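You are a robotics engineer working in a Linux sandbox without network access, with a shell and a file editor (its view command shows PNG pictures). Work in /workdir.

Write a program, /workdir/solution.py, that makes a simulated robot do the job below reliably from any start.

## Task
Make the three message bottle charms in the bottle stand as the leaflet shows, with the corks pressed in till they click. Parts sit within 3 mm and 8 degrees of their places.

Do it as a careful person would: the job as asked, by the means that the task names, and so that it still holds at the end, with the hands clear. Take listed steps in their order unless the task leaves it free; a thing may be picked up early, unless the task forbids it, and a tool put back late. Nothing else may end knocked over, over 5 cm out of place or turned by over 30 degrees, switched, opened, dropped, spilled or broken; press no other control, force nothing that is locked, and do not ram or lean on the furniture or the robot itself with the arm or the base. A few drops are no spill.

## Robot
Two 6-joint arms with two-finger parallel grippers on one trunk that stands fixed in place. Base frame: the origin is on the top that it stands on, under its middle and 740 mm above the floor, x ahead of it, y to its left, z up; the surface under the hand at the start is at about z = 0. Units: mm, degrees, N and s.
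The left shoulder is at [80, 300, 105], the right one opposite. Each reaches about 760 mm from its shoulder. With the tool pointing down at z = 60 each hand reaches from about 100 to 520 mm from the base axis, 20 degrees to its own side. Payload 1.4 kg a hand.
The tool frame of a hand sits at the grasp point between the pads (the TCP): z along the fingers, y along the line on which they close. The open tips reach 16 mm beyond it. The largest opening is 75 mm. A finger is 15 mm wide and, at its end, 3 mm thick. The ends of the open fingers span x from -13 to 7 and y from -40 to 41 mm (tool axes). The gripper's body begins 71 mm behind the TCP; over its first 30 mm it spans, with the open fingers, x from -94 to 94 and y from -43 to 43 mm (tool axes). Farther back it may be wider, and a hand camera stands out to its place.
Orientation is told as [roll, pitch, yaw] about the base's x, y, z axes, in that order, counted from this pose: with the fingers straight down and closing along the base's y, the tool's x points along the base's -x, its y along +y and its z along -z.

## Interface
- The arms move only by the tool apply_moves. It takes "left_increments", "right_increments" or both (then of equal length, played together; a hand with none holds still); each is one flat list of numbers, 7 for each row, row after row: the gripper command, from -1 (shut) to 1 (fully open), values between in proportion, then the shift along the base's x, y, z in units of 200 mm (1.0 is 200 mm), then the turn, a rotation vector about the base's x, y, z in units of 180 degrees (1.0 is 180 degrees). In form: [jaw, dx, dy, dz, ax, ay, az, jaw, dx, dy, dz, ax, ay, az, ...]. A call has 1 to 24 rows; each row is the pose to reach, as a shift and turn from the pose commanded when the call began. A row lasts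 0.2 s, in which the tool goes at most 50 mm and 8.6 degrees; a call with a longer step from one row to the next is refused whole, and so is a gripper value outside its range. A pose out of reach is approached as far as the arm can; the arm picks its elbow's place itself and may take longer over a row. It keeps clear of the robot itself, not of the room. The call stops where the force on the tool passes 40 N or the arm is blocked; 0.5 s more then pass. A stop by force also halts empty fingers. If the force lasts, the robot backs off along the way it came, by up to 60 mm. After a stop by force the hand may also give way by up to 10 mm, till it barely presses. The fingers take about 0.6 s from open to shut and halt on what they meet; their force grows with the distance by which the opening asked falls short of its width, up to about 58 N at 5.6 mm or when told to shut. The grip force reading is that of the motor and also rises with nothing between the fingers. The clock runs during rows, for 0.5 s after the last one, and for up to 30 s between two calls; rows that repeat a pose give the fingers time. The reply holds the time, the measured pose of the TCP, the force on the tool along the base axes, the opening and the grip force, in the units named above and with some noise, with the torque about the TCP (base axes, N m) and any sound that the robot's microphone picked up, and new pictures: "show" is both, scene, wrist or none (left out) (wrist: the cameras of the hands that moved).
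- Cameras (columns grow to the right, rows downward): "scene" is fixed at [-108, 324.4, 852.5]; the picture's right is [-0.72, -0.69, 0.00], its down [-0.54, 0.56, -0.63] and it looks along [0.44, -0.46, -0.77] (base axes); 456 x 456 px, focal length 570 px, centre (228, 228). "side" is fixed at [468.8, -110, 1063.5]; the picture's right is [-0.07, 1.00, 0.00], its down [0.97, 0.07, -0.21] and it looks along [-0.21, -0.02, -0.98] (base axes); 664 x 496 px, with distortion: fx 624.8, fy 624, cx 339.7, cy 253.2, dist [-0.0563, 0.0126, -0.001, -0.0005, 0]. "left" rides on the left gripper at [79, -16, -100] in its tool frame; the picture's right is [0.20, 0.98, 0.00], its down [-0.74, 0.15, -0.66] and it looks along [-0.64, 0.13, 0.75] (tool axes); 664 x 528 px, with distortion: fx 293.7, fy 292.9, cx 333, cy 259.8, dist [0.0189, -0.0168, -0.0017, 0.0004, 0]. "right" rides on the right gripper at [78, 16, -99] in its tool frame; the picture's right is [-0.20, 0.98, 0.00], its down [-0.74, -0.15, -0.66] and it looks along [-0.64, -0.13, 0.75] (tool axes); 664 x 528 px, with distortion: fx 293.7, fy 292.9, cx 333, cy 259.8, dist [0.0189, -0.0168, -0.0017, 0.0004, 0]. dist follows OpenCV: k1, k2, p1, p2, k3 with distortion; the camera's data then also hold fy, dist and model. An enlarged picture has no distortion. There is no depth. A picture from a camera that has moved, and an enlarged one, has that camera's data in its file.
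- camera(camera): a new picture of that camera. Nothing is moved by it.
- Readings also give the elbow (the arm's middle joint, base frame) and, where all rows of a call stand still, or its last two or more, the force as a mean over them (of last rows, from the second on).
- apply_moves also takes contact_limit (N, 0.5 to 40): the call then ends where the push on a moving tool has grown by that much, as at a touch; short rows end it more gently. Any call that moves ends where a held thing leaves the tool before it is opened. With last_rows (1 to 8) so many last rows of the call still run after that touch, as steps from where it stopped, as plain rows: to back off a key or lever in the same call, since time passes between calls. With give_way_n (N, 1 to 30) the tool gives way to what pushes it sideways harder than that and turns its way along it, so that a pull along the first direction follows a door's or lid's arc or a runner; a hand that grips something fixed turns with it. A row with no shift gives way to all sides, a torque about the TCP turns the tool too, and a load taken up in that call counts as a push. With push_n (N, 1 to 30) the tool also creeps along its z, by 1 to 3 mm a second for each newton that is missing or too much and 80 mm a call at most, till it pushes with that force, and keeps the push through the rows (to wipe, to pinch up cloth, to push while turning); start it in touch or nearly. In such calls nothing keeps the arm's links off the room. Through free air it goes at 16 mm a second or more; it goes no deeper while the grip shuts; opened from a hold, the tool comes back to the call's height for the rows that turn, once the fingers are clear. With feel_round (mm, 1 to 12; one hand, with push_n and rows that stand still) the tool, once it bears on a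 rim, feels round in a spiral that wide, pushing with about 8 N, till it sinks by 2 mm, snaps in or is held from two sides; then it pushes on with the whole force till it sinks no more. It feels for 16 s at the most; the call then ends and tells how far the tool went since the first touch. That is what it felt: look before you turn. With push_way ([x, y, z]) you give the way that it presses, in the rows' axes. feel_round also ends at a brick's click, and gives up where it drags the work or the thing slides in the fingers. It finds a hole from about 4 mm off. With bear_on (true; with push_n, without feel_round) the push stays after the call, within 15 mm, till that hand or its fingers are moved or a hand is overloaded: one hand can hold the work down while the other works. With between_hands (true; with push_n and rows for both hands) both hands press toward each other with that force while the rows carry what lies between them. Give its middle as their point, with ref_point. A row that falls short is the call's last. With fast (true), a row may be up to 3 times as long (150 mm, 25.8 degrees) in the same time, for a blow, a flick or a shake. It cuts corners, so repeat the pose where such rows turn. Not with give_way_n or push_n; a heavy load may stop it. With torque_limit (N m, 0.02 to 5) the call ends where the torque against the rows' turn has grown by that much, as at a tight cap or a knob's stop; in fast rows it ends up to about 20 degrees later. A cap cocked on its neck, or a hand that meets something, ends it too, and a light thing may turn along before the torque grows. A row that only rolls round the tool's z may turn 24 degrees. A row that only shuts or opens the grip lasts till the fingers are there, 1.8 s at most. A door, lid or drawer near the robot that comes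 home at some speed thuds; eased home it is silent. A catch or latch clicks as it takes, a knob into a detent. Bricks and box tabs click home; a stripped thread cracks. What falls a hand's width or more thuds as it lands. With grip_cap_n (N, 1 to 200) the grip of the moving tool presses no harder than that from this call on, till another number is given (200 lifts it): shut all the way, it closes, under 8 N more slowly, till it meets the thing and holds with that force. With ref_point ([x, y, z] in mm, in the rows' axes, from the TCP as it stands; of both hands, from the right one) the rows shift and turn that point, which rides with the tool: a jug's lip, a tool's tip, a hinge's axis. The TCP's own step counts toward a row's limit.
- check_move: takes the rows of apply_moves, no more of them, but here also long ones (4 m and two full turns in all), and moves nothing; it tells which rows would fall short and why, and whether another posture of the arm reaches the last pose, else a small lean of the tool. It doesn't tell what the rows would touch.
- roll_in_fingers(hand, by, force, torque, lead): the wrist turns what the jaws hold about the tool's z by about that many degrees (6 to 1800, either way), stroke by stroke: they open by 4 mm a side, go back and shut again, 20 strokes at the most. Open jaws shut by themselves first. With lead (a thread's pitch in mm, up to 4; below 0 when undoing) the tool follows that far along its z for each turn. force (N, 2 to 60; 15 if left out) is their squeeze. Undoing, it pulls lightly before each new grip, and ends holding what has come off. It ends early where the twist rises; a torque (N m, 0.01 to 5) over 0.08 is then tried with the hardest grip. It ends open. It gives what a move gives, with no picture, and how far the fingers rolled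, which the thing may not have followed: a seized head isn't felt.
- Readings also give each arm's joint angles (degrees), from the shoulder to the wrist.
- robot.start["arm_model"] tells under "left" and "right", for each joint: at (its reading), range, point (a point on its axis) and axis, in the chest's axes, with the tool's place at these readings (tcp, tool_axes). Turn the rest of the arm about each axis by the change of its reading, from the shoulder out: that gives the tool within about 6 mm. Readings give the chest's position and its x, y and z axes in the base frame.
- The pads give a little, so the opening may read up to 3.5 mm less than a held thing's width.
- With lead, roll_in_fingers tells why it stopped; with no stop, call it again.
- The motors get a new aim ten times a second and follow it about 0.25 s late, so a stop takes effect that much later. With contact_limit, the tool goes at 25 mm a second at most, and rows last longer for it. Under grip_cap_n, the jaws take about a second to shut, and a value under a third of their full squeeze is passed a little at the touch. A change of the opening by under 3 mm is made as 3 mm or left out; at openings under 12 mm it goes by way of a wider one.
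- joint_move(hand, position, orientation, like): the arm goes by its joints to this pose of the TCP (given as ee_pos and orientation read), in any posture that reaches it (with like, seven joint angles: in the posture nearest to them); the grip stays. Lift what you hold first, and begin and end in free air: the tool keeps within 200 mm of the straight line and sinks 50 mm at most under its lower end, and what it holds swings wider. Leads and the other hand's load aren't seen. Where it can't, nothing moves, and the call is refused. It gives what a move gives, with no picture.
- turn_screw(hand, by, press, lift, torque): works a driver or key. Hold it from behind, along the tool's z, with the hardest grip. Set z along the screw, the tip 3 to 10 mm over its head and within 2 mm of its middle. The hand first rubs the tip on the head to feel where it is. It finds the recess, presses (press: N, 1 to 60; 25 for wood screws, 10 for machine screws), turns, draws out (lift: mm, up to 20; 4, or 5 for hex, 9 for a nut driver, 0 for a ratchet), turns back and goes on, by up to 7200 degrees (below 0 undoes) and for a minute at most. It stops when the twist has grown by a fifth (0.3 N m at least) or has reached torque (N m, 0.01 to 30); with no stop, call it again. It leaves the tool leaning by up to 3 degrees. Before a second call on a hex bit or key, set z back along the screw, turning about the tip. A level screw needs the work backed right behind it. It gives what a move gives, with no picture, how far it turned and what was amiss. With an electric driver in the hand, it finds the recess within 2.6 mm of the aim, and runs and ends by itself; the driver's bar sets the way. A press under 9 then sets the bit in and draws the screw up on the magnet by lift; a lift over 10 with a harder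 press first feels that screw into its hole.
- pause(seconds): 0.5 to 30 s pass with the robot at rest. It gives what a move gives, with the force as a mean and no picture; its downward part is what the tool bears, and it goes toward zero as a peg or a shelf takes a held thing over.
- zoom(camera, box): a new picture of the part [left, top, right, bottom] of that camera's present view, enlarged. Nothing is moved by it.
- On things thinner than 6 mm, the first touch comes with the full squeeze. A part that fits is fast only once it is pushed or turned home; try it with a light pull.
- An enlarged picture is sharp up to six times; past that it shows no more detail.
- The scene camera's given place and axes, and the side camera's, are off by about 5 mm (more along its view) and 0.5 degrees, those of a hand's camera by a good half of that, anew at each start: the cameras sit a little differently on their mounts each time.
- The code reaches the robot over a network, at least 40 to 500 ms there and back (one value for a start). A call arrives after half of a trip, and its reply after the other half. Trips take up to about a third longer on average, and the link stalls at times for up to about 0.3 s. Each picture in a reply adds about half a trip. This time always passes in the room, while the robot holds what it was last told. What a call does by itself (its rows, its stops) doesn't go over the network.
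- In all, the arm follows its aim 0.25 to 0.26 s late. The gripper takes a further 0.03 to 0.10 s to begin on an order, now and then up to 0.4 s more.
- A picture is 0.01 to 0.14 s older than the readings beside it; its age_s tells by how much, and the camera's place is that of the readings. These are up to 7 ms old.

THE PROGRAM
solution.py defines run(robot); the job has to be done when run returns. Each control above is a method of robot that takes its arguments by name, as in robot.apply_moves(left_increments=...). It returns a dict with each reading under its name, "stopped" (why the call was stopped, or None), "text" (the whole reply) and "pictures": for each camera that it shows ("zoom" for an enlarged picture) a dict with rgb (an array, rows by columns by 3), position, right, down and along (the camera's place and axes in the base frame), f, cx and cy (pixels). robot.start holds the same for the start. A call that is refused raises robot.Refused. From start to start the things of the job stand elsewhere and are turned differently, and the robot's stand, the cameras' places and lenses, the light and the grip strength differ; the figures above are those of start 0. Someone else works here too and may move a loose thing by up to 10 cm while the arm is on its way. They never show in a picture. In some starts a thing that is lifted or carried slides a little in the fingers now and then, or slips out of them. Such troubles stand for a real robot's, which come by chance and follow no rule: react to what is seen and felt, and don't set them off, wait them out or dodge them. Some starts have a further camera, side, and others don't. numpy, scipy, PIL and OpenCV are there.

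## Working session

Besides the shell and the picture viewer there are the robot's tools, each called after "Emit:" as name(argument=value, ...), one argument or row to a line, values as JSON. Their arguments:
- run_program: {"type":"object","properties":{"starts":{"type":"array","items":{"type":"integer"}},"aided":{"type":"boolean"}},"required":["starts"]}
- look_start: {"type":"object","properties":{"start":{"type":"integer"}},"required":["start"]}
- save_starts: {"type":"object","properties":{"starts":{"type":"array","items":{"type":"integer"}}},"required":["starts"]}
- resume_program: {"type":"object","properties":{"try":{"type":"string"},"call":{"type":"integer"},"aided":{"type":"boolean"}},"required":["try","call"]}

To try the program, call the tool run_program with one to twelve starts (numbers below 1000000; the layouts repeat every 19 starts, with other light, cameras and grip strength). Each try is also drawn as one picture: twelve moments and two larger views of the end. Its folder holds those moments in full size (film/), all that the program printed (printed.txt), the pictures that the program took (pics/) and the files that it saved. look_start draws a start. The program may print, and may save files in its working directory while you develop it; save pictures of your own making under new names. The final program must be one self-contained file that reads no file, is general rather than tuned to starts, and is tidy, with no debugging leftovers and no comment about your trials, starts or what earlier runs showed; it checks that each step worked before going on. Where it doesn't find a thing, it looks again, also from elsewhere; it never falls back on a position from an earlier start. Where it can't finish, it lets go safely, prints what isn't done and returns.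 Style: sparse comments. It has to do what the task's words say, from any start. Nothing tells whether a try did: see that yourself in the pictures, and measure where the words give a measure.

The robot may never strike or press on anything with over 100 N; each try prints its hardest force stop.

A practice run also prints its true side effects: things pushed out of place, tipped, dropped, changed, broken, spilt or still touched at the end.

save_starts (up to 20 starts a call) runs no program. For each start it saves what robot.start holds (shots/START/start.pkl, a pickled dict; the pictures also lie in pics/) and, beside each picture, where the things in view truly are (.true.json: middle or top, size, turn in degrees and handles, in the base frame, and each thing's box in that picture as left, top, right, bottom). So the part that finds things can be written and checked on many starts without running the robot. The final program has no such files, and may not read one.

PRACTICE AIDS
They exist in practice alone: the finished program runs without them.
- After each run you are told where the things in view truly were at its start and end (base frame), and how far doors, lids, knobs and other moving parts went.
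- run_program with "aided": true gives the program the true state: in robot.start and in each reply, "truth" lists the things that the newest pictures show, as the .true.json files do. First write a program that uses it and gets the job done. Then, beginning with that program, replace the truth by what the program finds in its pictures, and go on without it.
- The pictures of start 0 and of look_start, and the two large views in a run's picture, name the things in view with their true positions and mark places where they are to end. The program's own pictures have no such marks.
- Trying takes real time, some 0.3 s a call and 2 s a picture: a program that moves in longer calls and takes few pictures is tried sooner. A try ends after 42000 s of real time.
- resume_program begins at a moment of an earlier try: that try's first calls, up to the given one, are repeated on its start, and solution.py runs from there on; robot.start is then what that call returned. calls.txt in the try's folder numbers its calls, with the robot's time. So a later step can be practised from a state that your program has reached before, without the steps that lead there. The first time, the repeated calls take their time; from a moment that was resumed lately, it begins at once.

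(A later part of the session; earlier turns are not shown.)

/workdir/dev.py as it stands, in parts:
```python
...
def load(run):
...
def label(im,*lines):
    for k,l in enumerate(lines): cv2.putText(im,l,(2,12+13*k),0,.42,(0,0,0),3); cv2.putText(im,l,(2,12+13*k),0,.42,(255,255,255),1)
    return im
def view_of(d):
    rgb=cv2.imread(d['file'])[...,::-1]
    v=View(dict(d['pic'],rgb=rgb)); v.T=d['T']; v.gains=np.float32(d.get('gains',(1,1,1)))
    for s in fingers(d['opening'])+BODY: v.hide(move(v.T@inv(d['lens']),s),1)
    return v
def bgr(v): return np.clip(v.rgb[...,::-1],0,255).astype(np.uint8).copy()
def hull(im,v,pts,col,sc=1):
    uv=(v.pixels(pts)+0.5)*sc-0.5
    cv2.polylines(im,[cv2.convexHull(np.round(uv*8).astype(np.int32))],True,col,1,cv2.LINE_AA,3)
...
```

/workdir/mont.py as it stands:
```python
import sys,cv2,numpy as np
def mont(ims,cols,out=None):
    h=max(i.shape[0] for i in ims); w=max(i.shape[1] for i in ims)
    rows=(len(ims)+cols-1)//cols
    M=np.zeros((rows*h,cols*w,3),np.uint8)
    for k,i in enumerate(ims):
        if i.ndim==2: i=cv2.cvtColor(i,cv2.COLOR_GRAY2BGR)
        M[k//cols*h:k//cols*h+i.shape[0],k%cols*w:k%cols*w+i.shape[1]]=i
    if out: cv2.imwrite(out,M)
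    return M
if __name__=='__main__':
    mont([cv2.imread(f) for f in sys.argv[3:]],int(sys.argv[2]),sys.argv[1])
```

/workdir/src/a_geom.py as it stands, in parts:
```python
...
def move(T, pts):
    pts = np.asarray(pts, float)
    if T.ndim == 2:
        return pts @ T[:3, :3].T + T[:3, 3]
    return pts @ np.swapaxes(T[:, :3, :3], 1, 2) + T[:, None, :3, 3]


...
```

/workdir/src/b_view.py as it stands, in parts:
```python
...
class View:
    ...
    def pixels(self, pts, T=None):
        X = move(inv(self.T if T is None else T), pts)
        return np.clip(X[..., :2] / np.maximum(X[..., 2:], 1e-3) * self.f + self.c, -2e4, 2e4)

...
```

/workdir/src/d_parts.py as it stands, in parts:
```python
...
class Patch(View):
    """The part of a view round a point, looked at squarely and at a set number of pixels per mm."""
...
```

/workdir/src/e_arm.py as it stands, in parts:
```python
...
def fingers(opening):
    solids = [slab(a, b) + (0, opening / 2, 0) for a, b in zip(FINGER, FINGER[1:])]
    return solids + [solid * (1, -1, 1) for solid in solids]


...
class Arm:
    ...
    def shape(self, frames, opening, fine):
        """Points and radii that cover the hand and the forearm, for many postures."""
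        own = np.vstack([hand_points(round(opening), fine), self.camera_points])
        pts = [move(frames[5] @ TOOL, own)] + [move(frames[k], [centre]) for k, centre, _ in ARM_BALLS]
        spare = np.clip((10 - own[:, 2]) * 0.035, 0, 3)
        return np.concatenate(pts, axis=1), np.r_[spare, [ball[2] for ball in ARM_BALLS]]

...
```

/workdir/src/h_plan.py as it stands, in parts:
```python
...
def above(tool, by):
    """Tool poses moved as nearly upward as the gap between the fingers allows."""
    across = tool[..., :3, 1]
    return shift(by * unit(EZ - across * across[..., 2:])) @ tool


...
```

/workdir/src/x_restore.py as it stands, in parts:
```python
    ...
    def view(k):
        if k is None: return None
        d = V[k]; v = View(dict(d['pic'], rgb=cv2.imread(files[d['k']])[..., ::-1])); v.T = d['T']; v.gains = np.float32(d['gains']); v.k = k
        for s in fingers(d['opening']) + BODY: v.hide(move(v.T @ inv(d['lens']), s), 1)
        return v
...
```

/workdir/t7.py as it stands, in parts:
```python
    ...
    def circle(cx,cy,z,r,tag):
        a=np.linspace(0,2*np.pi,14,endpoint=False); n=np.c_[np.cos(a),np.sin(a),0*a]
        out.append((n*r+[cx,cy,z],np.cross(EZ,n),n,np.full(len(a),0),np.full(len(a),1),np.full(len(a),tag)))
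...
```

```bash
cd /workdir; cat src/f_cell.py; sed -n '/^class Cloth/,/^def /p' src/d_parts.py
```

```text
# ---------------------------------------------------------------- finding ways

RINGS = grid([-75, -25, 25, 75], [-50], [FELT_Z + 7])
# The table's far, left and right edges from the stand; walls or furniture may rise there.
TABLE = (425, 684, -640)


def outside(d):
    """Distance from a box, given the distances from its pairs of faces."""
    return norm(np.maximum(d, 0)) + np.minimum(d.max(-1), 0)


def box_distance(own, y, a, b, top):
    return outside(np.stack([np.abs(own[..., 0]) - a, np.abs(own[..., 1] - y) - b, own[..., 2] - top], axis=-1))


class Cell:
    """Both arms and what stands round them."""

    def __init__(self, robot):
        self.robot, self.estimate = robot, Estimate()
        self.arms = {hand: Arm(robot, hand, self.estimate) for hand in ("right", "left")}
        self.leaflet, self.parts, self.cloth = None, [], Cloth()
        self.random = np.random.default_rng(0)

    def other(self, arm):
        return self.arms["left" if arm.hand == "right" else "right"]

    def ground(self, pts):
        """Height of the table, board or rack under some points."""
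        z = np.zeros(np.shape(pts)[:-1])
        for name, place in self.estimate.places().items():
            x, y, _ = np.moveaxis(move(inv(place), pts), -1, 0)
            for middle, a, b, top in fixture_boxes(name) + [(0, *FELT, FELT_Z)] * (name != "stand"):
                z = np.maximum(z, top * ((np.abs(x) < a) & (np.abs(y - middle) < b)))
        return z

    def behind_leaflet(self, pts):
        x, y, z = np.moveaxis(move(inv(self.leaflet), pts), -1, 0)
        return -outside(np.stack([np.abs(x) - 214, 0.45 * z - 0.89 * y - 1, z - 270], axis=-1))

    def distance(self, pts, skip=(), cloth=12.0):
        """Distance from points to the nearest thing on the table; the fabric may be entered by some mm."""
        shape, pts = pts.shape[:-1], pts.reshape(-1, 3)
        d = np.minimum(pts[:, 2], np.hypot(pts[:, 0] - 8 + 0.22 * np.maximum(pts[:, 2] - 100, 0), pts[:, 1]) - 58)
        if self.leaflet is None:
            limits = [d, pts[:, 2] - 80, 0.9 * (400 - pts[:, 0]) + 0.45 * pts[:, 2], 380 - pts[:, 1], 840 + pts[:, 1]]
            return np.min(limits, axis=0).reshape(shape)
        x, y = (pts[:, :2] - self.estimate["stand"][:2]).T
        d = np.min([d, -self.behind_leaflet(pts), TABLE[0] - x, TABLE[1] - y, y - TABLE[2]], axis=0)
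        low = pts[:, 2] < 115
        near, e = pts[low], d[low]
        e = np.minimum(e, self.cloth.distance(near) + cloth)
        for name, place in self.estimate.places().items():
            own = move(inv(place), near)
            close = (own[:, 2] < 65) & (np.abs(own[:, :2]).max(1) < 175)
            gaps = [box_distance(own[close], *box) for box in fixture_boxes(name)]
            if name == "scroll board":
                gaps += [norm(own[close] - ring) - 10 for ring in RINGS]
            e[close] = np.minimum(e[close], np.min(gaps, axis=0))
        for part in self.parts:
            if part not in skip:
                close = np.flatnonzero(np.abs(near[:, 1] - part.place[1]) < part.reach + 45)
                close = close[np.abs(near[close] - part.place).max(1) < part.reach + 45]
                if len(close):
                    e[close] = np.minimum(e[close], part.distance(near[close]))
        d[low] = e
        return d.reshape(shape)

    def room_for(self, arm, q, opening, skip=(), fine=True):
        """Free room round the arm at each set of joint angles; far below zero where they are out of range."""
        q = np.asarray(q).reshape(-1, 6)
        room = np.full(len(q), -99.0)
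        balls = self.other(arm).parked(ARM_BALLS + UPPER_BALLS + [(5, (440, 0, 410), 115)])
        for chunk in np.array_split(np.flatnonzero(slack(q) > 0), len(q) // 300 + 1):
            if len(chunk):
                frames = arm.frames(q[chunk])
                pts, radii = arm.shape(frames, opening, fine)
                d = (self.distance(pts, skip) - radii).min(1)
                pts, radii = arm.shape(frames, opening, False)
                for centre, radius in balls:
                    d = np.minimum(d, (norm(pts - centre) - radii).min(1) - radius - 5)
                hand = move(frames[5] @ TOOL, np.vstack([arm.camera_points[:27], skin(BODY[0], 45), [(0, 0, 16)]]))
                for k, centre, radius in ARM_BALLS + UPPER_BALLS:
                    if k < 3:
                        d = np.minimum(d, norm(hand - move(frames[k], [centre])).min(1) - radius - (6 if k else 30))
                room[chunk] = d
        return room

    def way(self, arm, goal):
        """Sets of joint angles to go through, clear of everything."""
        start, skip = arm.aim, [arm.held]

        def room(q):
            free = self.room_for(arm, q, arm.opening, skip)
            if arm.held is not None:
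                free = np.minimum(free, self.distance(move(arm.true_pose(q) @ arm.grasp, arm.held.points()), skip).min(1))
            return free

        ends = room(np.array([start, goal]))

        def tightest(stops):
            """The least room on a way, leaving out what its ends make unavoidable."""
            q = np.vstack([np.linspace(a, b, int(np.abs(a - b).max() / 2.0) + 2) for a, b in zip([start] + stops, stops)])
            tips = arm.true_pose(q)[:, :3, 3]
            lowest = np.minimum(*[min(tips[k, 2], 95) - 8 + 0.6 * norm(tips - tips[k]) for k in (0, -1)])
            too_low = (np.minimum(lowest, 100) - tips[:, 2]).max()
            need = np.minimum(*[min(end, 15) - 0.5 + 0.12 * np.maximum(np.abs(q - q[k]).max(1) * 2, norm(tips - tips[k]))
                                for end, k in zip(ends, (0, -1))])
            free = room(q)
            return free[free < need].min(initial=99.0 if too_low < 0 else 7 - too_low / 15)

        def raised(q, by):
            T = arm.true_pose(q)
            for inward in (0, 0.5, 1.0):
                back = unit((arm.base[:3, 3] - T[:3, 3]) * (1, 1, 0)) * by * inward
                up = np.clip(arm.joints_for(shift(EZ * by + back) @ T), LOW + 1, HIGH - 1)
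                if np.isfinite(up).all():
                    return up
            return q

        tries = [[goal]] + [[raised(start, a), raised(goal, b), goal] for a, b in ((30, 30), (70, 70), (0, 110), (110, 0), (120, 120))]
        best = (-99.0, None)
        for k in range(90):
            if k < len(tries):
                stops = tries[k]
            else:
                middle = np.clip((start + goal) / 2 + self.random.normal((0, -15, -10, 0, 0, 0), 14), LOW + 1, HIGH - 1)
                stops = [raised(start, self.random.uniform(5, 90)), middle, raised(goal, self.random.uniform(5, 90)), goal]
            best = max(best, (tightest(stops), stops), key=lambda way: way[0])
            if best[0] > max(22 - 0.6 * max(k - 10, 0), 4):
                return best[1]
        return None

    def travel(self, arm, goal):
        stops = self.way(arm, goal) if slack(goal) > 0 else None
        if stops is None:
            raise Trouble(f"no free way for the {arm.hand} arm")
        arm.swing(stops)

    def park(self, arm):
        if np.abs(arm.q - PARKED).max() > 3:
            self.travel(arm, PARKED)

    def look(self, arm):
        """A wide picture whose pose is fitted to the fixtures."""
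        view, camera = arm.picture()
        if arm.held is not None:
            view.hide(move(arm.tool @ arm.grasp, arm.held.points()), 3.0)
        view.matched, lost = self.estimate.update(view, arm.hand, camera)
        for name in RACKS:
            if name in lost or (name not in self.estimate.known and (name != "stand" or view.matched)):
                if self.estimate.find(view, arm.hand, camera, name):
                    view.matched.append(name)
        arm.balance(view)
        return view

    def clear_view(self, eye, target):
        """How far the line of sight to a point passes from everything but the part that is there."""
        line = target + unit(eye - target) * np.arange(16, norm(eye - target), 5.0)[:, None]
        return self.distance(line, [part for part in self.parts if part.distance(target) < 3], cloth=6.0).min()

    def viewpoints(self, arm, target, distance, slant=0.0, unlike=(), across=None):
        """Joint angles from which the hand's camera has a point in plain view, best first."""
        rays = np.array([-turn(EZ, b) @ turn(EY, a) @ EZ for a in range(0, 61, 10) for b in range(0, 360, 30 if a else 360)])
        rolls = turn(EZ, np.arange(0, 360, 15.0))
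        sight = unit(arm.lens[:3, :3] @ (0, -0.42, 1))
        frames, costs = [], []
        for ray in rays:
            R = along_axis(ray) @ rolls @ along_axis(sight).T
            frames.append(pose(R, target - ray * distance - R @ arm.lens[:3, 3]))
            cost = abs(angle(ray, -EZ) - slant) + (0 if across is None else max(40 - angle(ray, across), 0))
            if self.leaflet is not None:
                cost += 4 * np.clip(9 - self.clear_view(target - ray * distance, target), 0, 15)
            costs.append(cost)
        q = arm.joints_for(np.concatenate(frames))
        cost = np.repeat(costs, len(rolls)) + 0.08 * np.abs(q - arm.q).max(1)
        for seen in unlike:
            cost += 0.5 * np.maximum(70 - np.abs(q - seen).max(1), 0)
        q, cost = q[slack(q) > 2], cost[slack(q) > 2]
        q = q[np.argsort(cost)[:300]]
        return q[self.room_for(arm, q, arm.opening, fine=False) > 25]

    def look_at(self, arm, target, distance, **options):
        self.park(self.other(arm))
        for q in self.viewpoints(arm, target, distance, **options)[:4]:
            stops = self.way(arm, q)
            if stops is not None:
                arm.swing(stops)
                return self.look(arm)
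        return None

    def map_room(self):
        """Finds the boards, the stand and the leaflet, and calibrates both arms on them."""
        views = []
        tours = {"right": [(320, -480), (300, -250), (360, -20), (340, -400), (300, -200), (330, -600)],
                 "left": [(340, 40), (380, 120), (320, -40), (360, 20)]}
        for hand, targets in tours.items():
            arm, used = self.arms[hand], []
            for k, target in enumerate(targets * 2):
                if k >= len(targets) and len(self.estimate.known) == len(RACKS):
                    break
                view = self.look_at(arm, np.array([*target, 0.0]), 370 if k < 3 else 300, slant=10 * (k % 3), unlike=used)
                used.append(arm.q)
                if view is not None and view.matched:
                    views.append(view)
        missing = set(RACKS) - self.estimate.known
        if missing:
            raise Trouble("not found: " + ", ".join(missing))
        self.leaflet = find_leaflet(views, self.estimate.places())
        for view in views:
            self.cloth.carve(view)
class Cloth:
    """The space that the fabric may fill: what no picture has shown to be free of it."""
    LOW, STEP, SIZE = np.array([100.0, -750.0, 3.0]), 6.0, (100, 210, 13)

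    def __init__(self):
        self.cells = self.LOW + self.STEP * grid(*map(np.arange, self.SIZE))
        self.pro, self.con, self.field = np.zeros(len(self.cells)), np.zeros(len(self.cells)), None

    def carve(self, view):
        uv = view.pixels(self.cells)
        k = np.flatnonzero(view.sees(uv) & (unit(self.cells - view.eye)[:, 2] < -0.45))
        j, i = np.round(uv[k]).astype(int).T
        inside = cv2.dilate(cloth_mask(view), np.ones((3, 3)))[i, j]
        self.pro[k] += inside
        self.con[k] += 1 - inside
        self.field = None

    def distance(self, pts):
        if self.field is None:
            filled = np.cumprod((self.pro > 4 * self.con).reshape(self.SIZE), axis=2) > 0
            self.field = np.full(self.SIZE, 99.0)
            if filled.any():
                self.field = self.STEP * (ndimage.distance_transform_edt(~filled) - ndimage.distance_transform_edt(filled))
                self.field -= np.sign(self.field) * self.STEP / 2
        at = (pts - self.LOW) / self.STEP
        above = np.maximum(at[:, 2] - self.SIZE[2] + 1, 0) * self.STEP
        return ndimage.map_coordinates(self.field, at.T, order=1, mode="nearest") + above


def bars(glass, cloth):
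```

```bash
cd /workdir; cat dev.py | head -60; cat replan.py; cat big.py
```

```text
# loads the library part of the program and a run's saved views
import pickle,glob,json,os,sys,time
import numpy as np,cv2
from mont import mont
for f in sorted(glob.glob('/workdir/src/[a-w]_*.py')): exec(compile(open(f).read(),f,'exec'))
np.set_printoptions(precision=2,suppress=True,linewidth=200)
def load(run):
    V=pickle.load(open(f'/workdir/runs/{run}/views.pkl','rb'))
    files=[f for f in sorted(glob.glob(f'/workdir/runs/{run}/pics/*.png')) if not os.path.basename(f).startswith('000')]
    if not glob.glob(f'/workdir/runs/{run}/pics/000*'): files=files[1:]
    for k,d in enumerate(V):
        d['file']=files[d.get('k',k)]
    if 'gains' not in V[0]:
        for hand in ('left','right'):
            g=tint(V,hand)
            for d in V:
                if d['hand']==hand: d['gains']=g
    return V
def tint(V,hand):
    out=[]
    for d in V:
        if d['hand']==hand and d['tag']=='wide' and len(out)<1000:
            v=view_of(d)
            for n,P in d['places'].items():
                if n!='stand':
                    uv=v.pixels(move(P,grid(np.arange(-100,100,10),[-110,-90,0,10,110],[8]))); c=sample(v.rgb,uv)[v.sees(uv)]
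                    out+=list(c[:,1:2]/c)
    return np.median(out,0)
def draw(v,part,T,size=200,half=None):
    half=half or part.reach+6
    p=Patch(v,T[:3,3],half,size/2/half); im=bgr(p); im=np.clip(im*(130/max(np.median(im),40)),0,255).astype(np.uint8)
    own,uv,n,w=part_edges(p,T,part.kind)
    for a in uv: cv2.circle(im,tuple(np.round(a*8).astype(int).tolist()),5,(0,0,255),-1,cv2.LINE_AA,3)
    return im[:size,:size].copy()
def label(im,*lines):
    for k,l in enumerate(lines): cv2.putText(im,l,(2,12+13*k),0,.42,(0,0,0),3); cv2.putText(im,l,(2,12+13*k),0,.42,(255,255,255),1)
    return im
def view_of(d):
    rgb=cv2.imread(d['file'])[...,::-1]
    v=View(dict(d['pic'],rgb=rgb)); v.T=d['T']; v.gains=np.float32(d.get('gains',(1,1,1)))
    for s in fingers(d['opening'])+BODY: v.hide(move(v.T@inv(d['lens']),s),1)
    return v
def bgr(v): return np.clip(v.rgb[...,::-1],0,255).astype(np.uint8).copy()
def hull(im,v,pts,col,sc=1):
    uv=(v.pixels(pts)+0.5)*sc-0.5
    cv2.polylines(im,[cv2.convexHull(np.round(uv*8).astype(np.int32))],True,col,1,cv2.LINE_AA,3)
exec(open('/workdir/src/x_restore.py').read())
# replan.py run snapshot kind x y [slot]
from bench import *
cell=restore('runs/'+sys.argv[1],sys.argv[2]); at=np.array([*map(float,sys.argv[4:6]),10])
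part=min([p for p in cell.parts if p.kind==sys.argv[3]],key=lambda p:norm(p.place-at)); slot=int(sys.argv[6]) if len(sys.argv)>6 else 0
cell.tried=[]
if len(sys.argv)>7: part.T=pose(along_axis(bearing(float(sys.argv[7]))),at)
t=time.time(); plan=cell.plan(part,slot); print(part.place,part.axis,'%.0fs'%(time.time()-t))
if plan:
    g=inv(plan.pick.tool)@part.T; print(plan.arm.hand,plan.cost,plan.pick.cost,plan.pick.opening,'at',g[:3,3],'axis',g[:3,2],'toolz',plan.pick.tool[:3,2],'home' if plan.target is None else plan.target.poses[0][:3,2:].T,ways(cell,part,plan,slot))
    print('fabric',cell.cloth.distance(move(plan.pick.tool,hand_points(round(plan.pick.opening),False))).min())
# big.py run fit... : larger drawings of fits
from dev import *
run=sys.argv[1]; V=load(run); F=pickle.load(open(f'runs/{run}/fits.pkl','rb')); ims=[]
for i in map(int,sys.argv[2:]):
    f=F[i]; p=Part(f['kind'],f['colour'],f['T']); ims.append(label(draw(view_of(V[f['view']]),p,f['T'],400,half=p.reach*0.8+6),f"f{i} {f['tag']} {p.look}",f['text'][:48]))
mont(ims,min(len(ims),4),'v/a.png')
```

```bash
cd /workdir; cat > vs.py <<'E'
# vs.py run cols scale view... -> v/a.png
from dev import *
V=load(sys.argv[1]); ims=[]
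for k in map(int,sys.argv[4:]):
    im=cv2.imread(V[k]['file']); s=float(sys.argv[3])*664/im.shape[1]
    ims.append(label(cv2.resize(im,None,fx=s,fy=s,interpolation=cv2.INTER_AREA),f"v{k} n{V[k]['n']} {V[k]['hand']}"))
mont(ims,int(sys.argv[2]),'v/a.png')
E
python3 vs.py 020_start51 3 0.75 81 82 83 84 85 86
```

```text
(no output)
```

View /workdir/v/a.png

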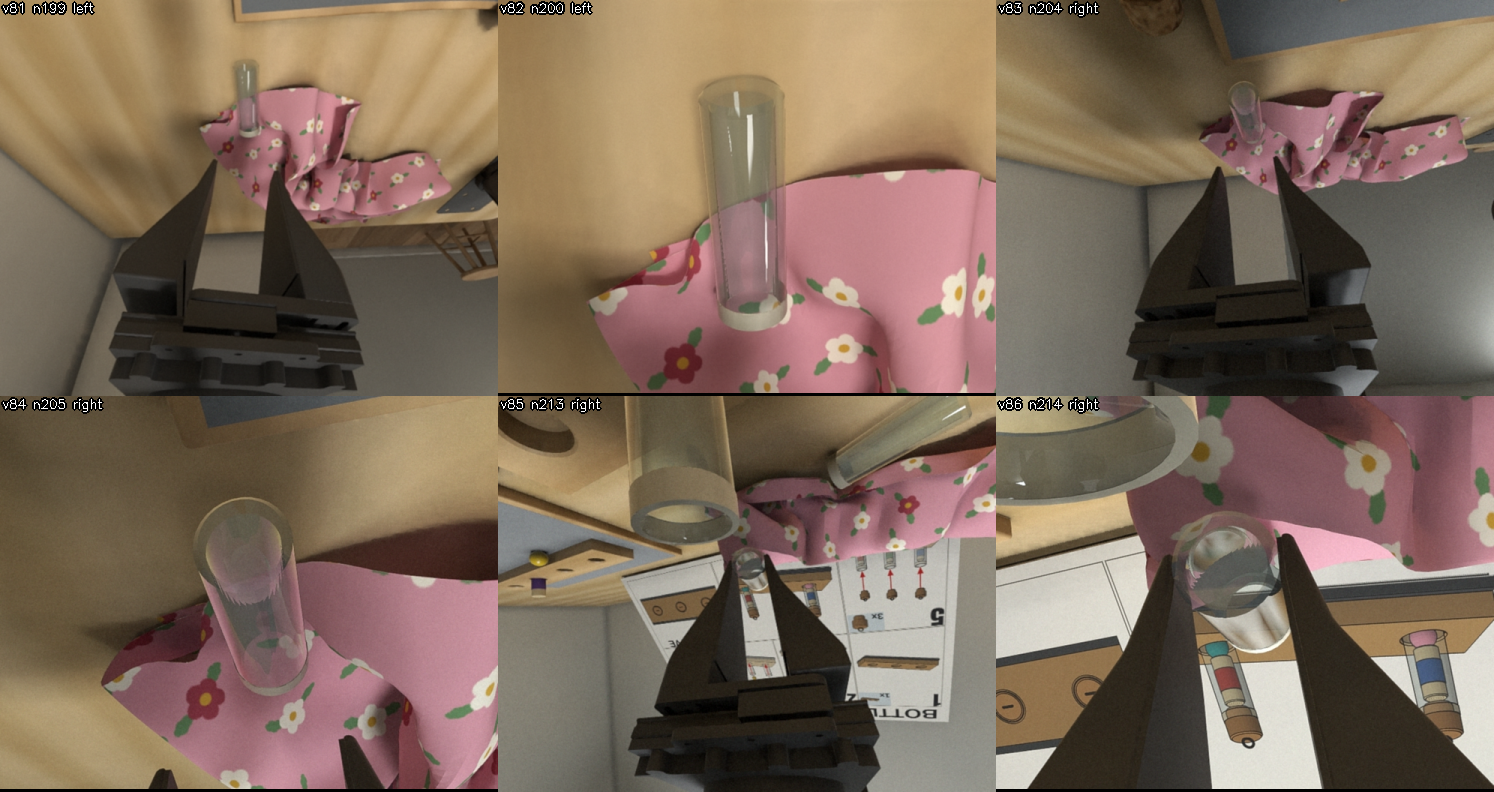

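```bash
cd /workdir; grep -n "PLAN bottle" runs/020_start52/log.txt runs/019_start32/log.txt runs/019_start33/log.txt | cut -c1-190; sed -n 1,75p src/e_arm.py
```

```text
runs/020_start52/log.txt:59:[65 151s] PLAN bottle [ 374. -103.   37.] [0. 0. 1.] right home cost 2 at [ 3.3  0.  26.7] lean 10 open 33.5 0s
runs/020_start52/log.txt:88:[94 197s] PLAN bottle [418. -28.  10.] [1.   0.02 0.  ] right relay cost 57 at [20.4  0.   7.4] lean 104 open 33.5 2s
runs/020_start52/log.txt:108:[115 232s] PLAN bottle [ 305. -303.   10.] [-0.02 -1.   -0.  ] right home cost 47 at [-12.8   0.   23.6] lean -56 open 33.5 1s
runs/020_start52/log.txt:169:[181 340s] PLAN bottle [351. 134.  10.] [0.2  0.98 0.  ] right relay cost 151 at [-17.7  -0.   22.9] lean 118 open 33.5 3s
runs/020_start52/log.txt:191:[205 390s] PLAN bottle [ 304. -303.   10.] [-0.01 -1.   -0.  ] right up cost 49 at [ 4.6  0.  16.5] lean 56 open 33.5 1s
runs/020_start52/log.txt:211:[226 419s] PLAN bottle [ 306. -329.   29.] [-0. -0.  1.] right home cost 1 at [ 0. -0. 27.] lean 0 open 33.5 0s
runs/020_start52/log.txt:240:[255 458s] PLAN bottle [319. -71.  49.] [ 0. -0.  1.] right home cost 2 at [ 3.3  0.  26.7] lean 10 open 33.5 0s
runs/019_start32/log.txt:49:[54 132s] PLAN bottle [260. 121.  38.] [ 0. -0.  1.] right home cost 6 at [ 6.5  0.  25.9] lean 20 open 33.5 0s
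runs/019_start32/log.txt:79:[85 186s] PLAN bottle [418. -12.  10.] [ 1.   -0.01  0.  ] left relay cost 71 at [18.4  0.   8.9] lean 104 open 33.5 1s
runs/019_start32/log.txt:98:[104 213s] PLAN bottle [421. -12.  10.] [ 1.   -0.02 -0.  ] left relay cost 88 at [-9.6  0.  14.9] lean 104 open 33.5 1s
runs/019_start32/log.txt:117:[122 237s] PLAN bottle [423. -14.  10.] [ 1.   -0.01 -0.  ] left relay cost 85 at [17.1  0.   0.3] lean 132 open 33.5 1s
runs/019_start32/log.txt:142:[147 277s] PLAN bottle [ 329. -185.   10.] [ 0.5  -0.87 -0.01] right home cost 48 at [-6.6 -0.  18. ] lean -56 open 33.5 1s
runs/019_start32/log.txt:257:[269 495s] PLAN bottle [383. 185.  20.] [-0.09  0.93 -0.36] right relay cost 112 at [-12.9   0.   25.4] lean 132 open 33.5 2s
runs/019_start32/log.txt:275:[285 528s] PLAN bottle [305. -18.  49.] [0. 0. 1.] right home cost 2 at [ 3.3 -0.  26.7] lean 10 open 33.5 0s
runs/019_start32/log.txt:308:[319 578s] PLAN bottle [378. 184.  15.] [ 0.02  1.   -0.  ] left relay cost 81 at [14.  0. 12.] lean -90 open 33.5 2s
runs/019_start32/log.txt:331:[340 637s] PLAN bottle [ 303. -181.   10.] [-0.91 -0.43 -0.  ] right home cost 38 at [-13.8   0.   22.6] lean -56 open 33.5 1s
runs/019_start32/log.txt:400:[412 746s] PLAN bottle [ 262. -233.   10.] [0.12 0.99 0.02] right home cost 60 at [12.8  0.  23.6] lean 56 open 27.5 1s
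runs/019_start32/log.txt:410:[421 762s] PLAN bottle [ 262. -234.   10.] [ 0.12  0.99 -0.  ] left up cost 69 at [-12.    0.   24.7] lean -52 open 27.5 2s
runs/019_start32/log.txt:446:[464 827s] PLAN bottle [273. -90.  18.] [1.   0.03 0.  ] left relay cost 81 at [-6.  0. 12.] lean -90 open 33.5 2s
runs/019_start32/log.txt:467:[488 859s] PLAN bottle [ 305. -184.   10.] [-0.9  -0.43 -0.  ] right home cost 42 at [ 5.1 -0.  10.8] lean -44 open 33.5 1s
runs/019_start33/log.txt:59:[64 159s] PLAN bottle [ 373. -103.   38.] [0. 0. 1.] right home cost 2 at [ 3.3  0.  26.7] lean 10 open 33.5 1s
runs/019_start33/log.txt:98:[102 215s] PLAN bottle [416. -28.  10.] [1.   0.02 0.  ] right relay cost 52 at [18.4  0.   7.4] lean 104 open 33.5 1s
runs/019_start33/log.txt:118:[123 251s] PLAN bottle [ 304. -303.   10.] [-0.01 -1.   -0.  ] right home cost 42 at [-13.8   0.   22.6] lean -56 open 33.5 1s
runs/019_start33/log.txt:157:[164 320s] PLAN bottle [ 369. -275.   10.] [-0.15  0.99  0.  ] right home cost 38 at [-13.8  -0.   22.6] lean -56 open 33.5 1s
runs/019_start33/log.txt:192:[200 380s] PLAN bottle [ 299. -322.   10.] [-0.99 -0.17  0.  ] right home cost 40 at [ 4.1 -0.   9.8] lean -44 open 33.5 1s
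runs/019_start33/log.txt:257:[269 488s] PLAN bottle [351. 139.  10.] [ 0.17  0.99 -0.  ] right relay cost 94 at [-17.7  -0.   22.9] lean 118 open 27.5 2s
runs/019_start33/log.txt:278:[293 540s] PLAN bottle [ 376. -297.    9.] [-0.01 -1.   -0.  ] right home cost 36 at [13.8  0.  22.6] lean 56 open 33.5 0s
runs/019_start33/log.txt:347:[362 637s] PLAN bottle [ 304. -312.   29.] [ 0. -0.  1.] right home cost 1 at [ 0. -0. 27.] lean 0 open 33.5 0s
runs/019_start33/log.txt:380:[395 684s] PLAN bottle [ 273. -394.   29.] [ 0. -0.  1.] right home cost 1 at [ 0.  0. 27.] lean 0 open 33.5 0s


# ---------------------------------------------------------------- arms

def slab(*sections):
    """Corners of a solid given by sections (z, x from, x to, y from, y to)."""
    return np.array([(x, y, z) for z, x0, x1, y0, y1 in sections for x in (x0, x1) for y in (y0, y1)], float)


def skin(corners, step):
    """Points along the edges and across the faces of a solid of two sections."""
    a, b, c = (np.linspace(0, 1, int(norm(corners[k] - corners[0]) / step) + 2) for k in (4, 2, 1))
    t = grid(a, b, c)
    t = t[((t == 0) | (t == 1)).any(1)]
    weights = np.prod([np.where(grid([0, 1], [0, 1], [0, 1])[:, k], t[:, k:k + 1], 1 - t[:, k:k + 1]) for k in range(3)], axis=0)
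    return weights @ corners


# A finger's sections, with y counted outward from its pad.
FINGER = [(16, -6, 6.5, 0, 3), (6, -15.5, 7, 0, 5), (-10, -30.5, 7, 0, 8.5), (-34, -54, 7.5, 0, 19), (-52, -95, 8, 0, 27), (-68, -96, 8, 0, 27)]
BODY = [slab((-64, -94, 8, -43, 43), (-86, -94, 8, -43, 43)), slab((-86, -90, -14, -28, 28), (-175, -72, -14, -28, 28))]
FULL_OPENING = 75.0
SOFTNESS = 1.1  # mm by which the tool gives way to a newton
PARKED = np.array([0, -25, -28, 80, 0, 0.0])


def fingers(opening):
    solids = [slab(a, b) + (0, opening / 2, 0) for a, b in zip(FINGER, FINGER[1:])]
    return solids + [solid * (1, -1, 1) for solid in solids]


@functools.lru_cache(None)
def hand_points(opening, fine):
    if not fine:
        return np.unique(np.vstack(fingers(opening) + BODY), axis=0)
    return np.unique(np.vstack([skin(solid, 5 if solid[:, 2].min() >= -20 else 14) for solid in fingers(opening)]
                               + [skin(solid, 20) for solid in BODY]).round(1), axis=0)


# Balls on the wrist and the forearm, as (link, centre with all joints at zero, radius).
ARM_BALLS = ([(3, (339, 0, z), 42) for z in (470, 500)] + [(3, (300, 0, 440), 42), (2, (265, 0, 429), 48)]
             + [(2, (x, 0, 429), 38) for x in (80, 140, 200)] + [(2, (20, 0, 369), 60)])
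UPPER_BALLS = [(1, (20, 0, z), 42) for z in (170, 235, 300)] + [(0, (10, 0, z), 52) for z in (40, 100)]


class Arm:
    """One arm: its commands, its readings, and the true poses behind them."""

    def __init__(self, robot, hand, estimate):
        self.robot, self.hand, self.estimate = robot, hand, estimate
        self.side = 1 if hand == "left" else -1
        self.base = shift((60, 300 * self.side, 0))
        self.reply, self.jaw, self.lash, self.travelled = robot.start, 1.0, 0.0, 0.0
        self.command = read_pose(robot.start, hand)
        self.q = ik(inv(self.base) @ self.command)
        self.mount = inv(self.command) @ View(robot.start["pictures"][hand]).told
        block = self.mount[:3, 3] + (4, 0, -10)
        ball = 20 * unit(grid(*[(-1, 0, 1)] * 3))
        self.camera_points = np.vstack([block + ball, np.linspace(block, (-10, block[1], -125), 6)])
        self.gains, self.tints = np.ones(3, np.float32), []
        self.held, self.taken, self.grasp, self.lead = None, np.eye(4), np.eye(4), np.zeros(3)
        self.snapped = self.crept = False

    @property
    def errors(self):
        return self.estimate[self.hand]

    @property
    def opening(self):
        return self.reply[self.hand + "_gripper_width"]

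    @property
    def force(self):
        return np.array(self.reply.get(self.hand + "_mean force", self.reply[self.hand + "_ft_force"]))
```

```bash
cd /workdir; cat > t40.py <<'E'
from dev import *
ims=[]
for run,n in (('020_start51',200),('020_start52',181),('019_start32',269),('019_start32',319),('019_start33',269)):
    V=load(run); F=pickle.load(open(f'runs/{run}/fits.pkl','rb'))
    top=[k for k,d in enumerate(V) if d['n']<=n and d['tag']=='wide'][-1]
    hov=[k for k,d in enumerate(V) if d['n']>n and d['tag']=='wide'][0]
    nxt=[k for k,d in enumerate(V) if d['n']>n and d['tag']=='wide'][1]
    tool=above(V[hov]['tool'],-42)
    f=[f for f in F if f['n']>n and f['kind']=='bottle'][0]; f0=[f for f in F if f['n']<=n and f['kind']=='bottle' and f['tag']=='seen'][-1]
    tool[:3,3]+=(f['T'][:3,3]-f0['T'][:3,3])*(1,1,0)
    print(run,top,hov,tool[:3,3],tool[:3,2])
    for k in (top,hov):
        v=view_of(V[k]); p=Patch(v,f['T'][:3,3],60,2.7); im=bgr(p)[:320,:320].copy()
        for op,col in ((20,(0,0,255)),(33,(255,0,0))):
            for s in fingers(op)[::5]: hull(im,p,move(tool,s),col)
        cv2.circle(im,tuple(p.pixels(tool[None,:3,3])[0].round().astype(int).tolist()),3,(0,255,0),-1)
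        ims.append(label(im,f'{run} v{k}'))
    ims.append(cv2.resize(cv2.imread(V[nxt]['file'])[:440,112:552],(320,320)))
mont([ims[3*i+j] for j in range(3) for i in range(5)],5,'v/a.png')
E
python3 t40.py
```

```text
020_start51 81 83 [380.26 151.69  23.39] [ 0.03  0.68 -0.74]
020_start52 73 75 [343.49 107.49  25.56] [ 0.01  0.48 -0.88]
019_start32 110 112 [381.4  161.35  43.09] [ 0.16  0.38 -0.91]
019_start32 125 127 [378.58 174.06  28.1 ] [ 0.07 -0.01 -1.  ]
019_start33 101 103 [346.56 111.51  24.29] [ 0.04  0.47 -0.88]
```

View /workdir/v/a.png

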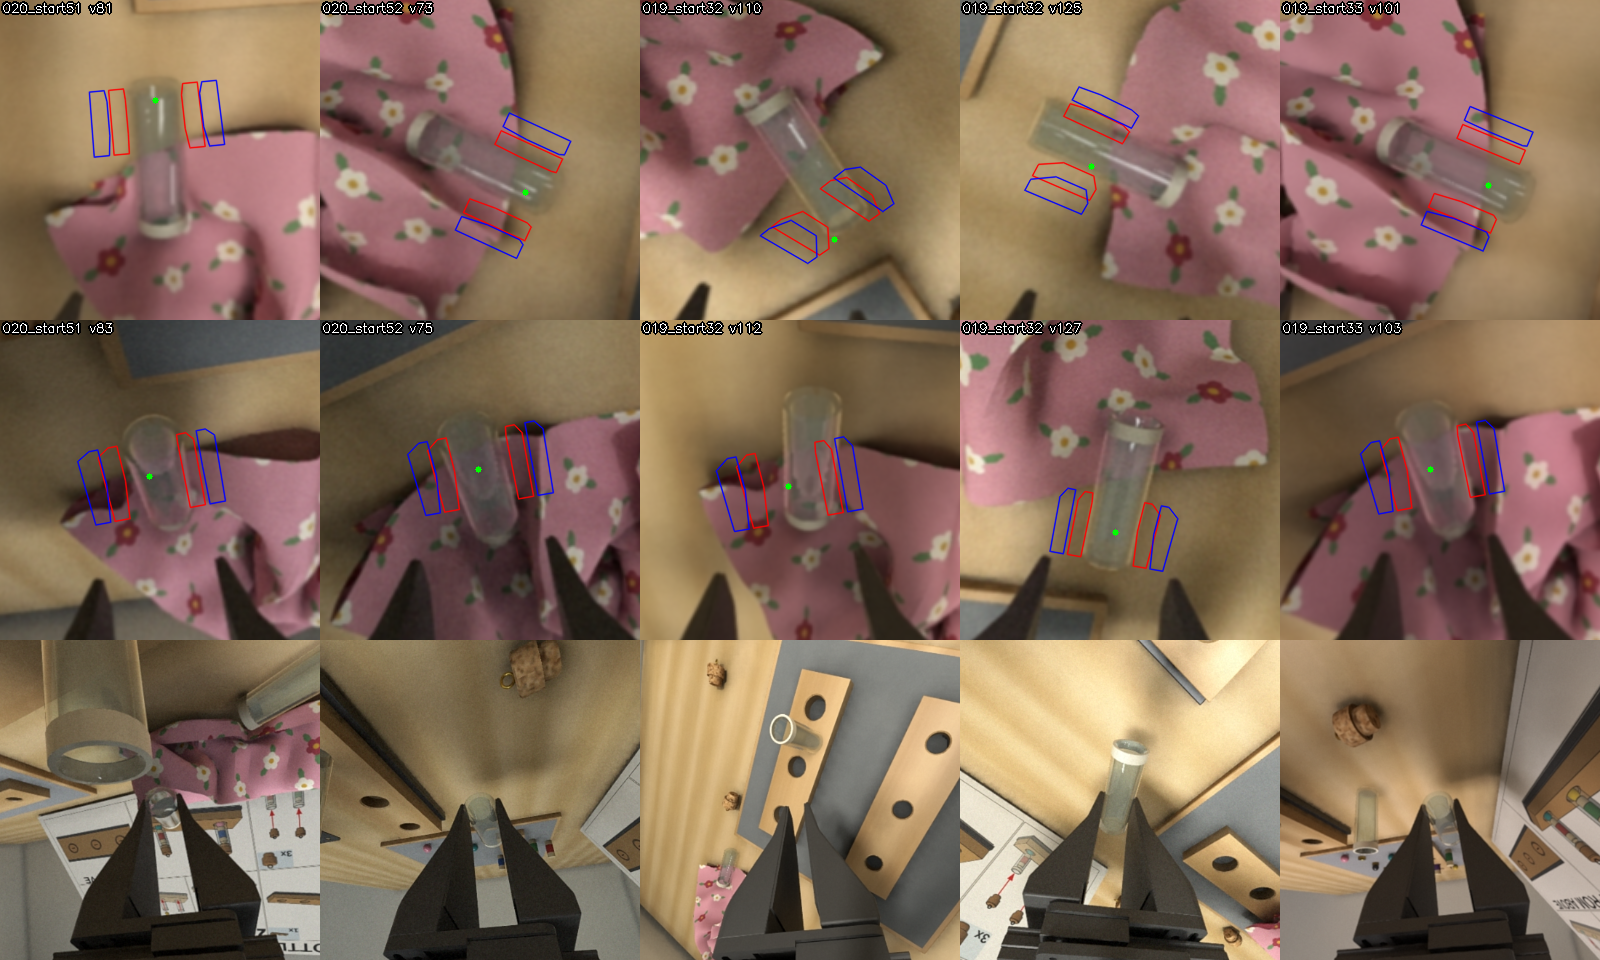

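```bash
cd /workdir; cat src/g_sight.py; cat src/x_restore.py; grep -n -A8 "def cloth_mask" src/*.py
```

```text
# ---------------------------------------------------------------- keeping track of parts

COUNTS = {"bottle": 3, "cork": 3, **{colour: 1 for colour in CHROMA}}
LEVELS = (STAND_TOP, 20.0, 18.0, FELT_Z, 0.0)
FLOORS = (STAND_FLOOR, BOARD[2])


def new_part(look):
    kind = "pearl" if look in PEARLS else "scroll" if look in CHROMA else look
    return Part(kind, look if look in CHROMA else None, np.eye(4))


def off_ray(view, point, other):
    """Distance of a point from the line of sight to another."""
    return norm(np.cross(unit(other - view.eye), point - view.eye))


class Watch(Cell):
    """Finds the loose parts and keeps their poses up to date."""

    def __init__(self, robot):
        super().__init__(robot)
        self.rejected, self.last_seen, self.installed = [], {}, {}

    def missing(self):
        return [look for look, count in COUNTS.items() if sum(part.look == look for part in self.parts) < count]

    def look(self, arm):
        """A wide picture; the parts, and the pictures of them, keep their places beside the nearest fixture."""
        before = self.estimate.places()
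        view = super().look(arm)
        for part in self.parts:
            name = "stand" if part.home is not None else min(before, key=lambda name: norm(part.place - before[name][:3, 3]))
            change = self.estimate.place(name) @ inv(before[name])
            if part.home is not None or norm(move(change, part.place) - part.place) < 12:
                part.T = change @ part.T
                if part.view is not None:
                    part.view.T = change @ part.view.T
        return view

    @staticmethod
    def zoom(arm, wide, *balls):
        """An enlarged picture that holds some balls, each given as (middle, radius)."""
        ring = bearing(np.arange(0, 360, 30.0))
        return arm.enlarge(wide, np.vstack([point + half * ring @ along_axis(point - wide.eye).T for point, half in balls]))

    def resting(self, part, view, point, axis, along=0.0):
        """The pose of a part that rests on something, with one point of its axis in the line of sight to a point."""
        ray = unit(point - view.eye)
        for level in LEVELS:
            place = view.eye + ray * (level + part.depth(axis) + along * axis[2] - view.eye[2]) / ray[2] - along * axis
            if self.ground(place) > level - 0.6:
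                break
        return pose(along_axis(axis), place)

    def holes(self):
        """The mouth, radius and floor height of every hole."""
        return [(move(place, (x, y, top)), radius, STAND_FLOOR if name == "stand" else BOARD[2])
                for name, place in self.estimate.places().items() for y, _, _, top, xs, radius in RACKS[name] for x in xs]

    def seat(self, part):
        """Uses that a part stands or lies on a level face, where its fitted pose agrees with that."""
        def impose(k, error, doubt):
            gain = part.P @ k / (k @ part.P @ k + doubt ** 2)
            part.T, part.P = shifted(part.T, gain * error), part.P - np.outer(gain, k @ part.P)

        ends = self.ground(move(part.T, np.outer([-0.7, 0, 0.7], EZ * part.reach)))
        if abs(part.axis[2]) > 0.993:
            for k in (0, 1):
                impose(np.eye(6)[3 + k], np.degrees(np.cross(part.axis, EZ * np.sign(part.axis[2]))[k]), 0.05)
        elif abs(part.axis[2]) < 0.09 and np.ptp(ends) < 1:
            impose(np.r_[0, 0, 0, unit(np.cross(EZ, part.axis))], np.degrees(part.axis[2]), 0.3)
        pts = move(part.T, part.points())
        low = pts[pts[:, 2] < pts[:, 2].min() + 1.0].mean(0)
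        low[2] = part.place[2] - part.depth(part.axis)
        doubt = part.P[:3, 2] / (part.P[2, 2] + 0.25 ** 2)
        errors = [level - low[2] for level in {*LEVELS, *FLOORS, *self.supports(part, low)}
                  if np.isclose(self.supports(part, low + doubt * (level - low[2])), level).any()]
        error = min(errors, key=abs, default=-99)
        if -1.5 - 3 * math.sqrt(part.P[2, 2]) < error < 1.5 + 5 * math.sqrt(part.P[2, 2]):
            impose(np.eye(6)[2], error, 0.25)

    def supports(self, part, low):
        """The heights that a part's lowest point may have at some place."""
        heights = list(self.ground(low + grid([-3, 3], [-3, 3], [0])))
        for mouth, radius, floor in self.holes():
            if norm((low - mouth)[:2]) < 6 and part.axis[2] > 0.99:
                heights += [floor] if radius > part.radius else [mouth[2] - 8] * (part.kind == "cork")
        return heights

    def identify(self, arm, wide, look, point, direction):
        """Takes an enlarged picture of a spotted place; gives the part that is there, if any."""
        part = new_part(look)
        if direction is EZ:
            poses = [self.resting(part, wide, point, EZ, 29.0)]
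        else:
            across = None if direction is None else np.cross(direction, point - wide.eye)
            poses = [self.resting(part, wide, point, axis) for axis in part.axes(across)]
        reach = 18 if part.kind == "bottle" and direction is not EZ else 8
        scores, places = part.slide(wide, poses, reach)
        if scores.max() < 0.25:
            return None
        view = self.zoom(arm, wide, (places[scores.argmax()], part.reach + 18))
        quality, part.T, part.P = part.locate(view, poses, reach, spread(5, 8))
        if not part.plausible(view, part.T, quality) or any(other.distance(part.place) < 0 for other in self.parts):
            return None
        part.score, part.view = quality, view
        self.seat(part)
        return part

    def scan(self, arm, wide, middle, half):
        """Adds the parts that a wide picture shows round a point and that are not known yet."""
        self.cloth.carve(wide)
        holes = [mouth for mouth, _, _ in self.holes()]
        for strength, look, point, direction in spot(wide, COUNTS, middle, half):
            wanted = look in self.missing()
            known = [part for part in self.parts if part.look == look or part.home is not None or not wanted]
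            line = point + unit(wide.eye - point) * np.arange(-25, 90, 4.0)[:, None]
            if (any(part.distance(line).min() < 5 for part in known) or self.behind_leaflet(point) > 3
                    or (look == "cork" and min(off_ray(wide, hole, point) for hole in holes) < 9)
                    or (not wanted and strength < (0.62 if look == "cork" else 0.48))
                    or sum(look == name and norm(point - at) < 12 for name, at in self.rejected) >= (3 if wanted else 1)):
                continue
            part = self.identify(arm, wide, look, point, direction)
            if part is None:
                self.rejected.append((look, point))
            else:
                self.parts.append(part)

    def survey(self, wanted, near=None):
        """Looks over the table, beginning near a point, till the wanted parts are found."""
        stand = self.estimate.place("stand")
        stops = [("right", (300, 40)), ("right", (120, 100)), ("right", (-100, 100)), ("left", (-200, 60)), ("left", (-380, 130)),
                 ("right", (420, 120)), ("right", (380, -40)), ("right", (150, -60)), ("right", (0, 170)), ("right", (-120, -60)),
                 ("left", (-380, -30)), ("left", (-250, 200))]
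        stops = [(self.arms[hand], move(stand, (*at, 0))) for hand, at in stops]
        if near is not None:
            stops = [(self.nearest_arm(near), near * (1, 1, 0))] + sorted(stops, key=lambda stop: norm(stop[1] - near))
        for k, (arm, target) in enumerate(stops * 2):
            if not set(wanted) & set(self.missing()) and (near is not None or k >= 5):
                return
            wide = self.look_at(arm, target, 330 if k < len(stops) else 270, slant=30 if k < len(stops) else 12)
            if wide is not None:
                self.scan(arm, wide, wide.eye, 420)

    def nearest_arm(self, point):
        return min(self.arms.values(), key=lambda arm: norm(point - arm.base[:3, 3]) + 60 * arm.side)

    def inspect(self, part):
        """Fits a part afresh in a close picture, together with its last one; forgets it if it isn't there."""
        across = None if part.view is None else part.place - part.view.eye
        for slant in (28, 42, 12):
            for arm in (self.nearest_arm(part.place), self.other(self.nearest_arm(part.place))):
                wide = self.look_at(arm, part.place, 200, slant=slant, across=across)
                if wide is not None:
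                    break
            else:
                continue
            view = self.zoom(arm, wide, (part.place, part.reach + 16))
            axes = part.axes()
            if part.kind == "bottle":
                axes = axes[(np.abs(axes @ part.axis) > 0.92) | (axes[:, 2] == 1)]
            poses = [part.T] + [pose(along_axis(axis, part.T[:3, :3]), part.place) for axis in axes]
            quality, T, P = part.locate(view, poses, 9, spread(5, 8), part.view)
            if part.plausible(view, T, quality):
                part.T, part.P, part.score, part.view, part.sure = T, P, quality, view, True
                self.seat(part)
                twins = [other for other in self.parts if other is not part and other.distance(part.place) < 0]
                if any(other.home is not None for other in twins):
                    break
                self.parts = [other for other in self.parts if other not in twins]
                self.scan(arm, wide, part.place, 130)
                return True
            if quality < 0.35 and slant != 28:
                break
        self.forget(part)
        return False

    def weed(self):
        """Where more parts of a sort are known than there are, takes a closer look at the least clear ones."""
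        for look, count in COUNTS.items():
            for _ in range(4):
                alike = [part for part in self.parts if part.look == look]
                doubtful = [part for part in alike if not part.sure and part.home is None]
                if len(alike) > count and doubtful:
                    self.inspect(min(doubtful, key=lambda part: part.score))

    def forget(self, part):
        self.parts = [other for other in self.parts if other is not part]
        self.rejected, self.last_seen[part.look] = [], part.place

    def follow_up(self, part, view, reach=5):
        """Corrects a part's pose by one more picture; tells whether it is still there."""
        start = pose(part.T[:3, :3], part.slide(view, [part.T], reach)[1][0])
        share, T, P = part.fit(view, part.T, part.P + spread(0.8, 1.0), start)
        quality = (share + part.agreement(view, T)) / 2
        if quality < 0.4:
            return False
        part.T, part.P, part.view = T, P, view
        return True

    def gauge(self, arm, view):
        """Measures how the held part sits between the fingers: as it was taken, unless it has clearly slid."""
        part, tool = arm.held, view.T @ inv(arm.lens)
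        pad, axes, part.shaded = shift((0, 0, 10)), np.kron(np.eye(2), tool[:3, :3]), True
        turns = [0] if part.kind == "pearl" else [0, *np.arange(-90, -1, 6.0), *np.arange(6, 91, 6.0)]
        poses = [tool @ pad @ pose(turn(EY, a)) @ inv(pad) @ arm.taken for a in turns]
        scores, places = part.slide(view, poses, 9)
        likely = dict.fromkeys([0, *np.argsort(0.002 * np.abs(turns) - part.evidence(view, poses, scores))[:3]])
        fits = []
        for slid, k in [(False, 0)] + [(True, k) for k in likely]:
            start = pose(poses[k][:3, :3], places[k]) if slid else poses[0]
            mm = max(0.7, norm(start[:3, 3] - poses[k][:3, 3]))
            pitch = 3.0 if k or part.kind == "bottle" else 0.2
            share, T, _ = part.fit(view, poses[k], axes @ spread((mm, 0.6, mm), (0.6, pitch, 0.6)) @ axes.T, start)
            quality = (share + part.agreement(view, T)) / 2
            toll = 0.03 * slid + 0.04 * (k > 0) + 0.0015 * angle(T[:3, 2], poses[0][:3, 2])
            fits.append((part.evidence(view, [T], [quality])[0] - toll, quality, slid, T))
        part.shaded = False
        _, quality, slid, T = max(fits, key=lambda fit: fit[0])
        if quality < 0.3:
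            raise Trouble(f"the {part} does not show in the fingers")
        part.T, arm.grasp = T, inv(tool) @ T
        if slid:
            arm.taken = arm.grasp
        return quality

def restore(folder, name, robot=None):
    import pickle, glob, os
    S = pickle.load(open(f'{folder}/{name}.pkl', 'rb'))
    V = pickle.load(open(f'{folder}/views.pkl', 'rb'))
    files = [f for f in sorted(glob.glob(f'{folder}/pics/*.png')) if not os.path.basename(f).startswith('000')]
    def view(k):
        if k is None: return None
        d = V[k]; v = View(dict(d['pic'], rgb=cv2.imread(files[d['k']])[..., ::-1])); v.T = d['T']; v.gains = np.float32(d['gains']); v.k = k
        for s in fingers(d['opening']) + BODY: v.hide(move(v.T @ inv(d['lens']), s), 1)
        return v
    class R: start = pickle.load(open('/workdir/shots/1/start.pkl', 'rb'))
    cell = Job(R); cell.robot = robot
    cell.estimate.x, cell.estimate.P, cell.estimate.known = S['x'], S['P'], set(RACKS)
    cell.leaflet = S['leaflet']; cell.cloth.pro, cell.cloth.con = S['pro'].astype(float), S['con'].astype(float)
    for d in S['parts']:
        p = Part(d['kind'], d['colour'], d['T']); p.__dict__.update(d); p.view = view(d['view']); cell.parts.append(p)
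        if p.home is not None: cell.installed[p.kind, p.home] = p
    for h, a in cell.arms.items():
        a.__dict__.update(S['arms'][h]); a.robot = robot
        a.reply = dict(R.start, **{h + '_gripper_width': (a.jaw + 1) * 37.5})
        if S.get('held', {}).get(h) is not None: a.held = cell.parts[S['held'][h]]
    cell.tried = S.get('tried', []); cell.n = S['n']; cell.aligned = S.get('aligned', set()); cell.last_seen = S.get('last_seen', {})
    return cell
src/d_parts.py:411:def cloth_mask(view):
src/d_parts.py-412-    """Where the floral fabric is in a wide picture."""
src/d_parts.py-413-    pink = (likeness(shades(view.rgb, view.gains, "pink"), "pink") > 0.5).astype(np.uint8) * view.free
src/d_parts.py-414-    count, labels, stats, centres = cv2.connectedComponentsWithStats(pink)
src/d_parts.py-415-    per_pixel = (view.eye[2] / view.f) ** 2
src/d_parts.py-416-    mask = np.isin(labels, [k for k in range(1, count) if stats[k, 4] * per_pixel > 700]).astype(np.uint8)
src/d_parts.py-417-    return cv2.morphologyEx(mask, cv2.MORPH_CLOSE, cv2.getStructuringElement(cv2.MORPH_ELLIPSE, (13, 13)))
src/d_parts.py-418-
src/d_parts.py-419-
```

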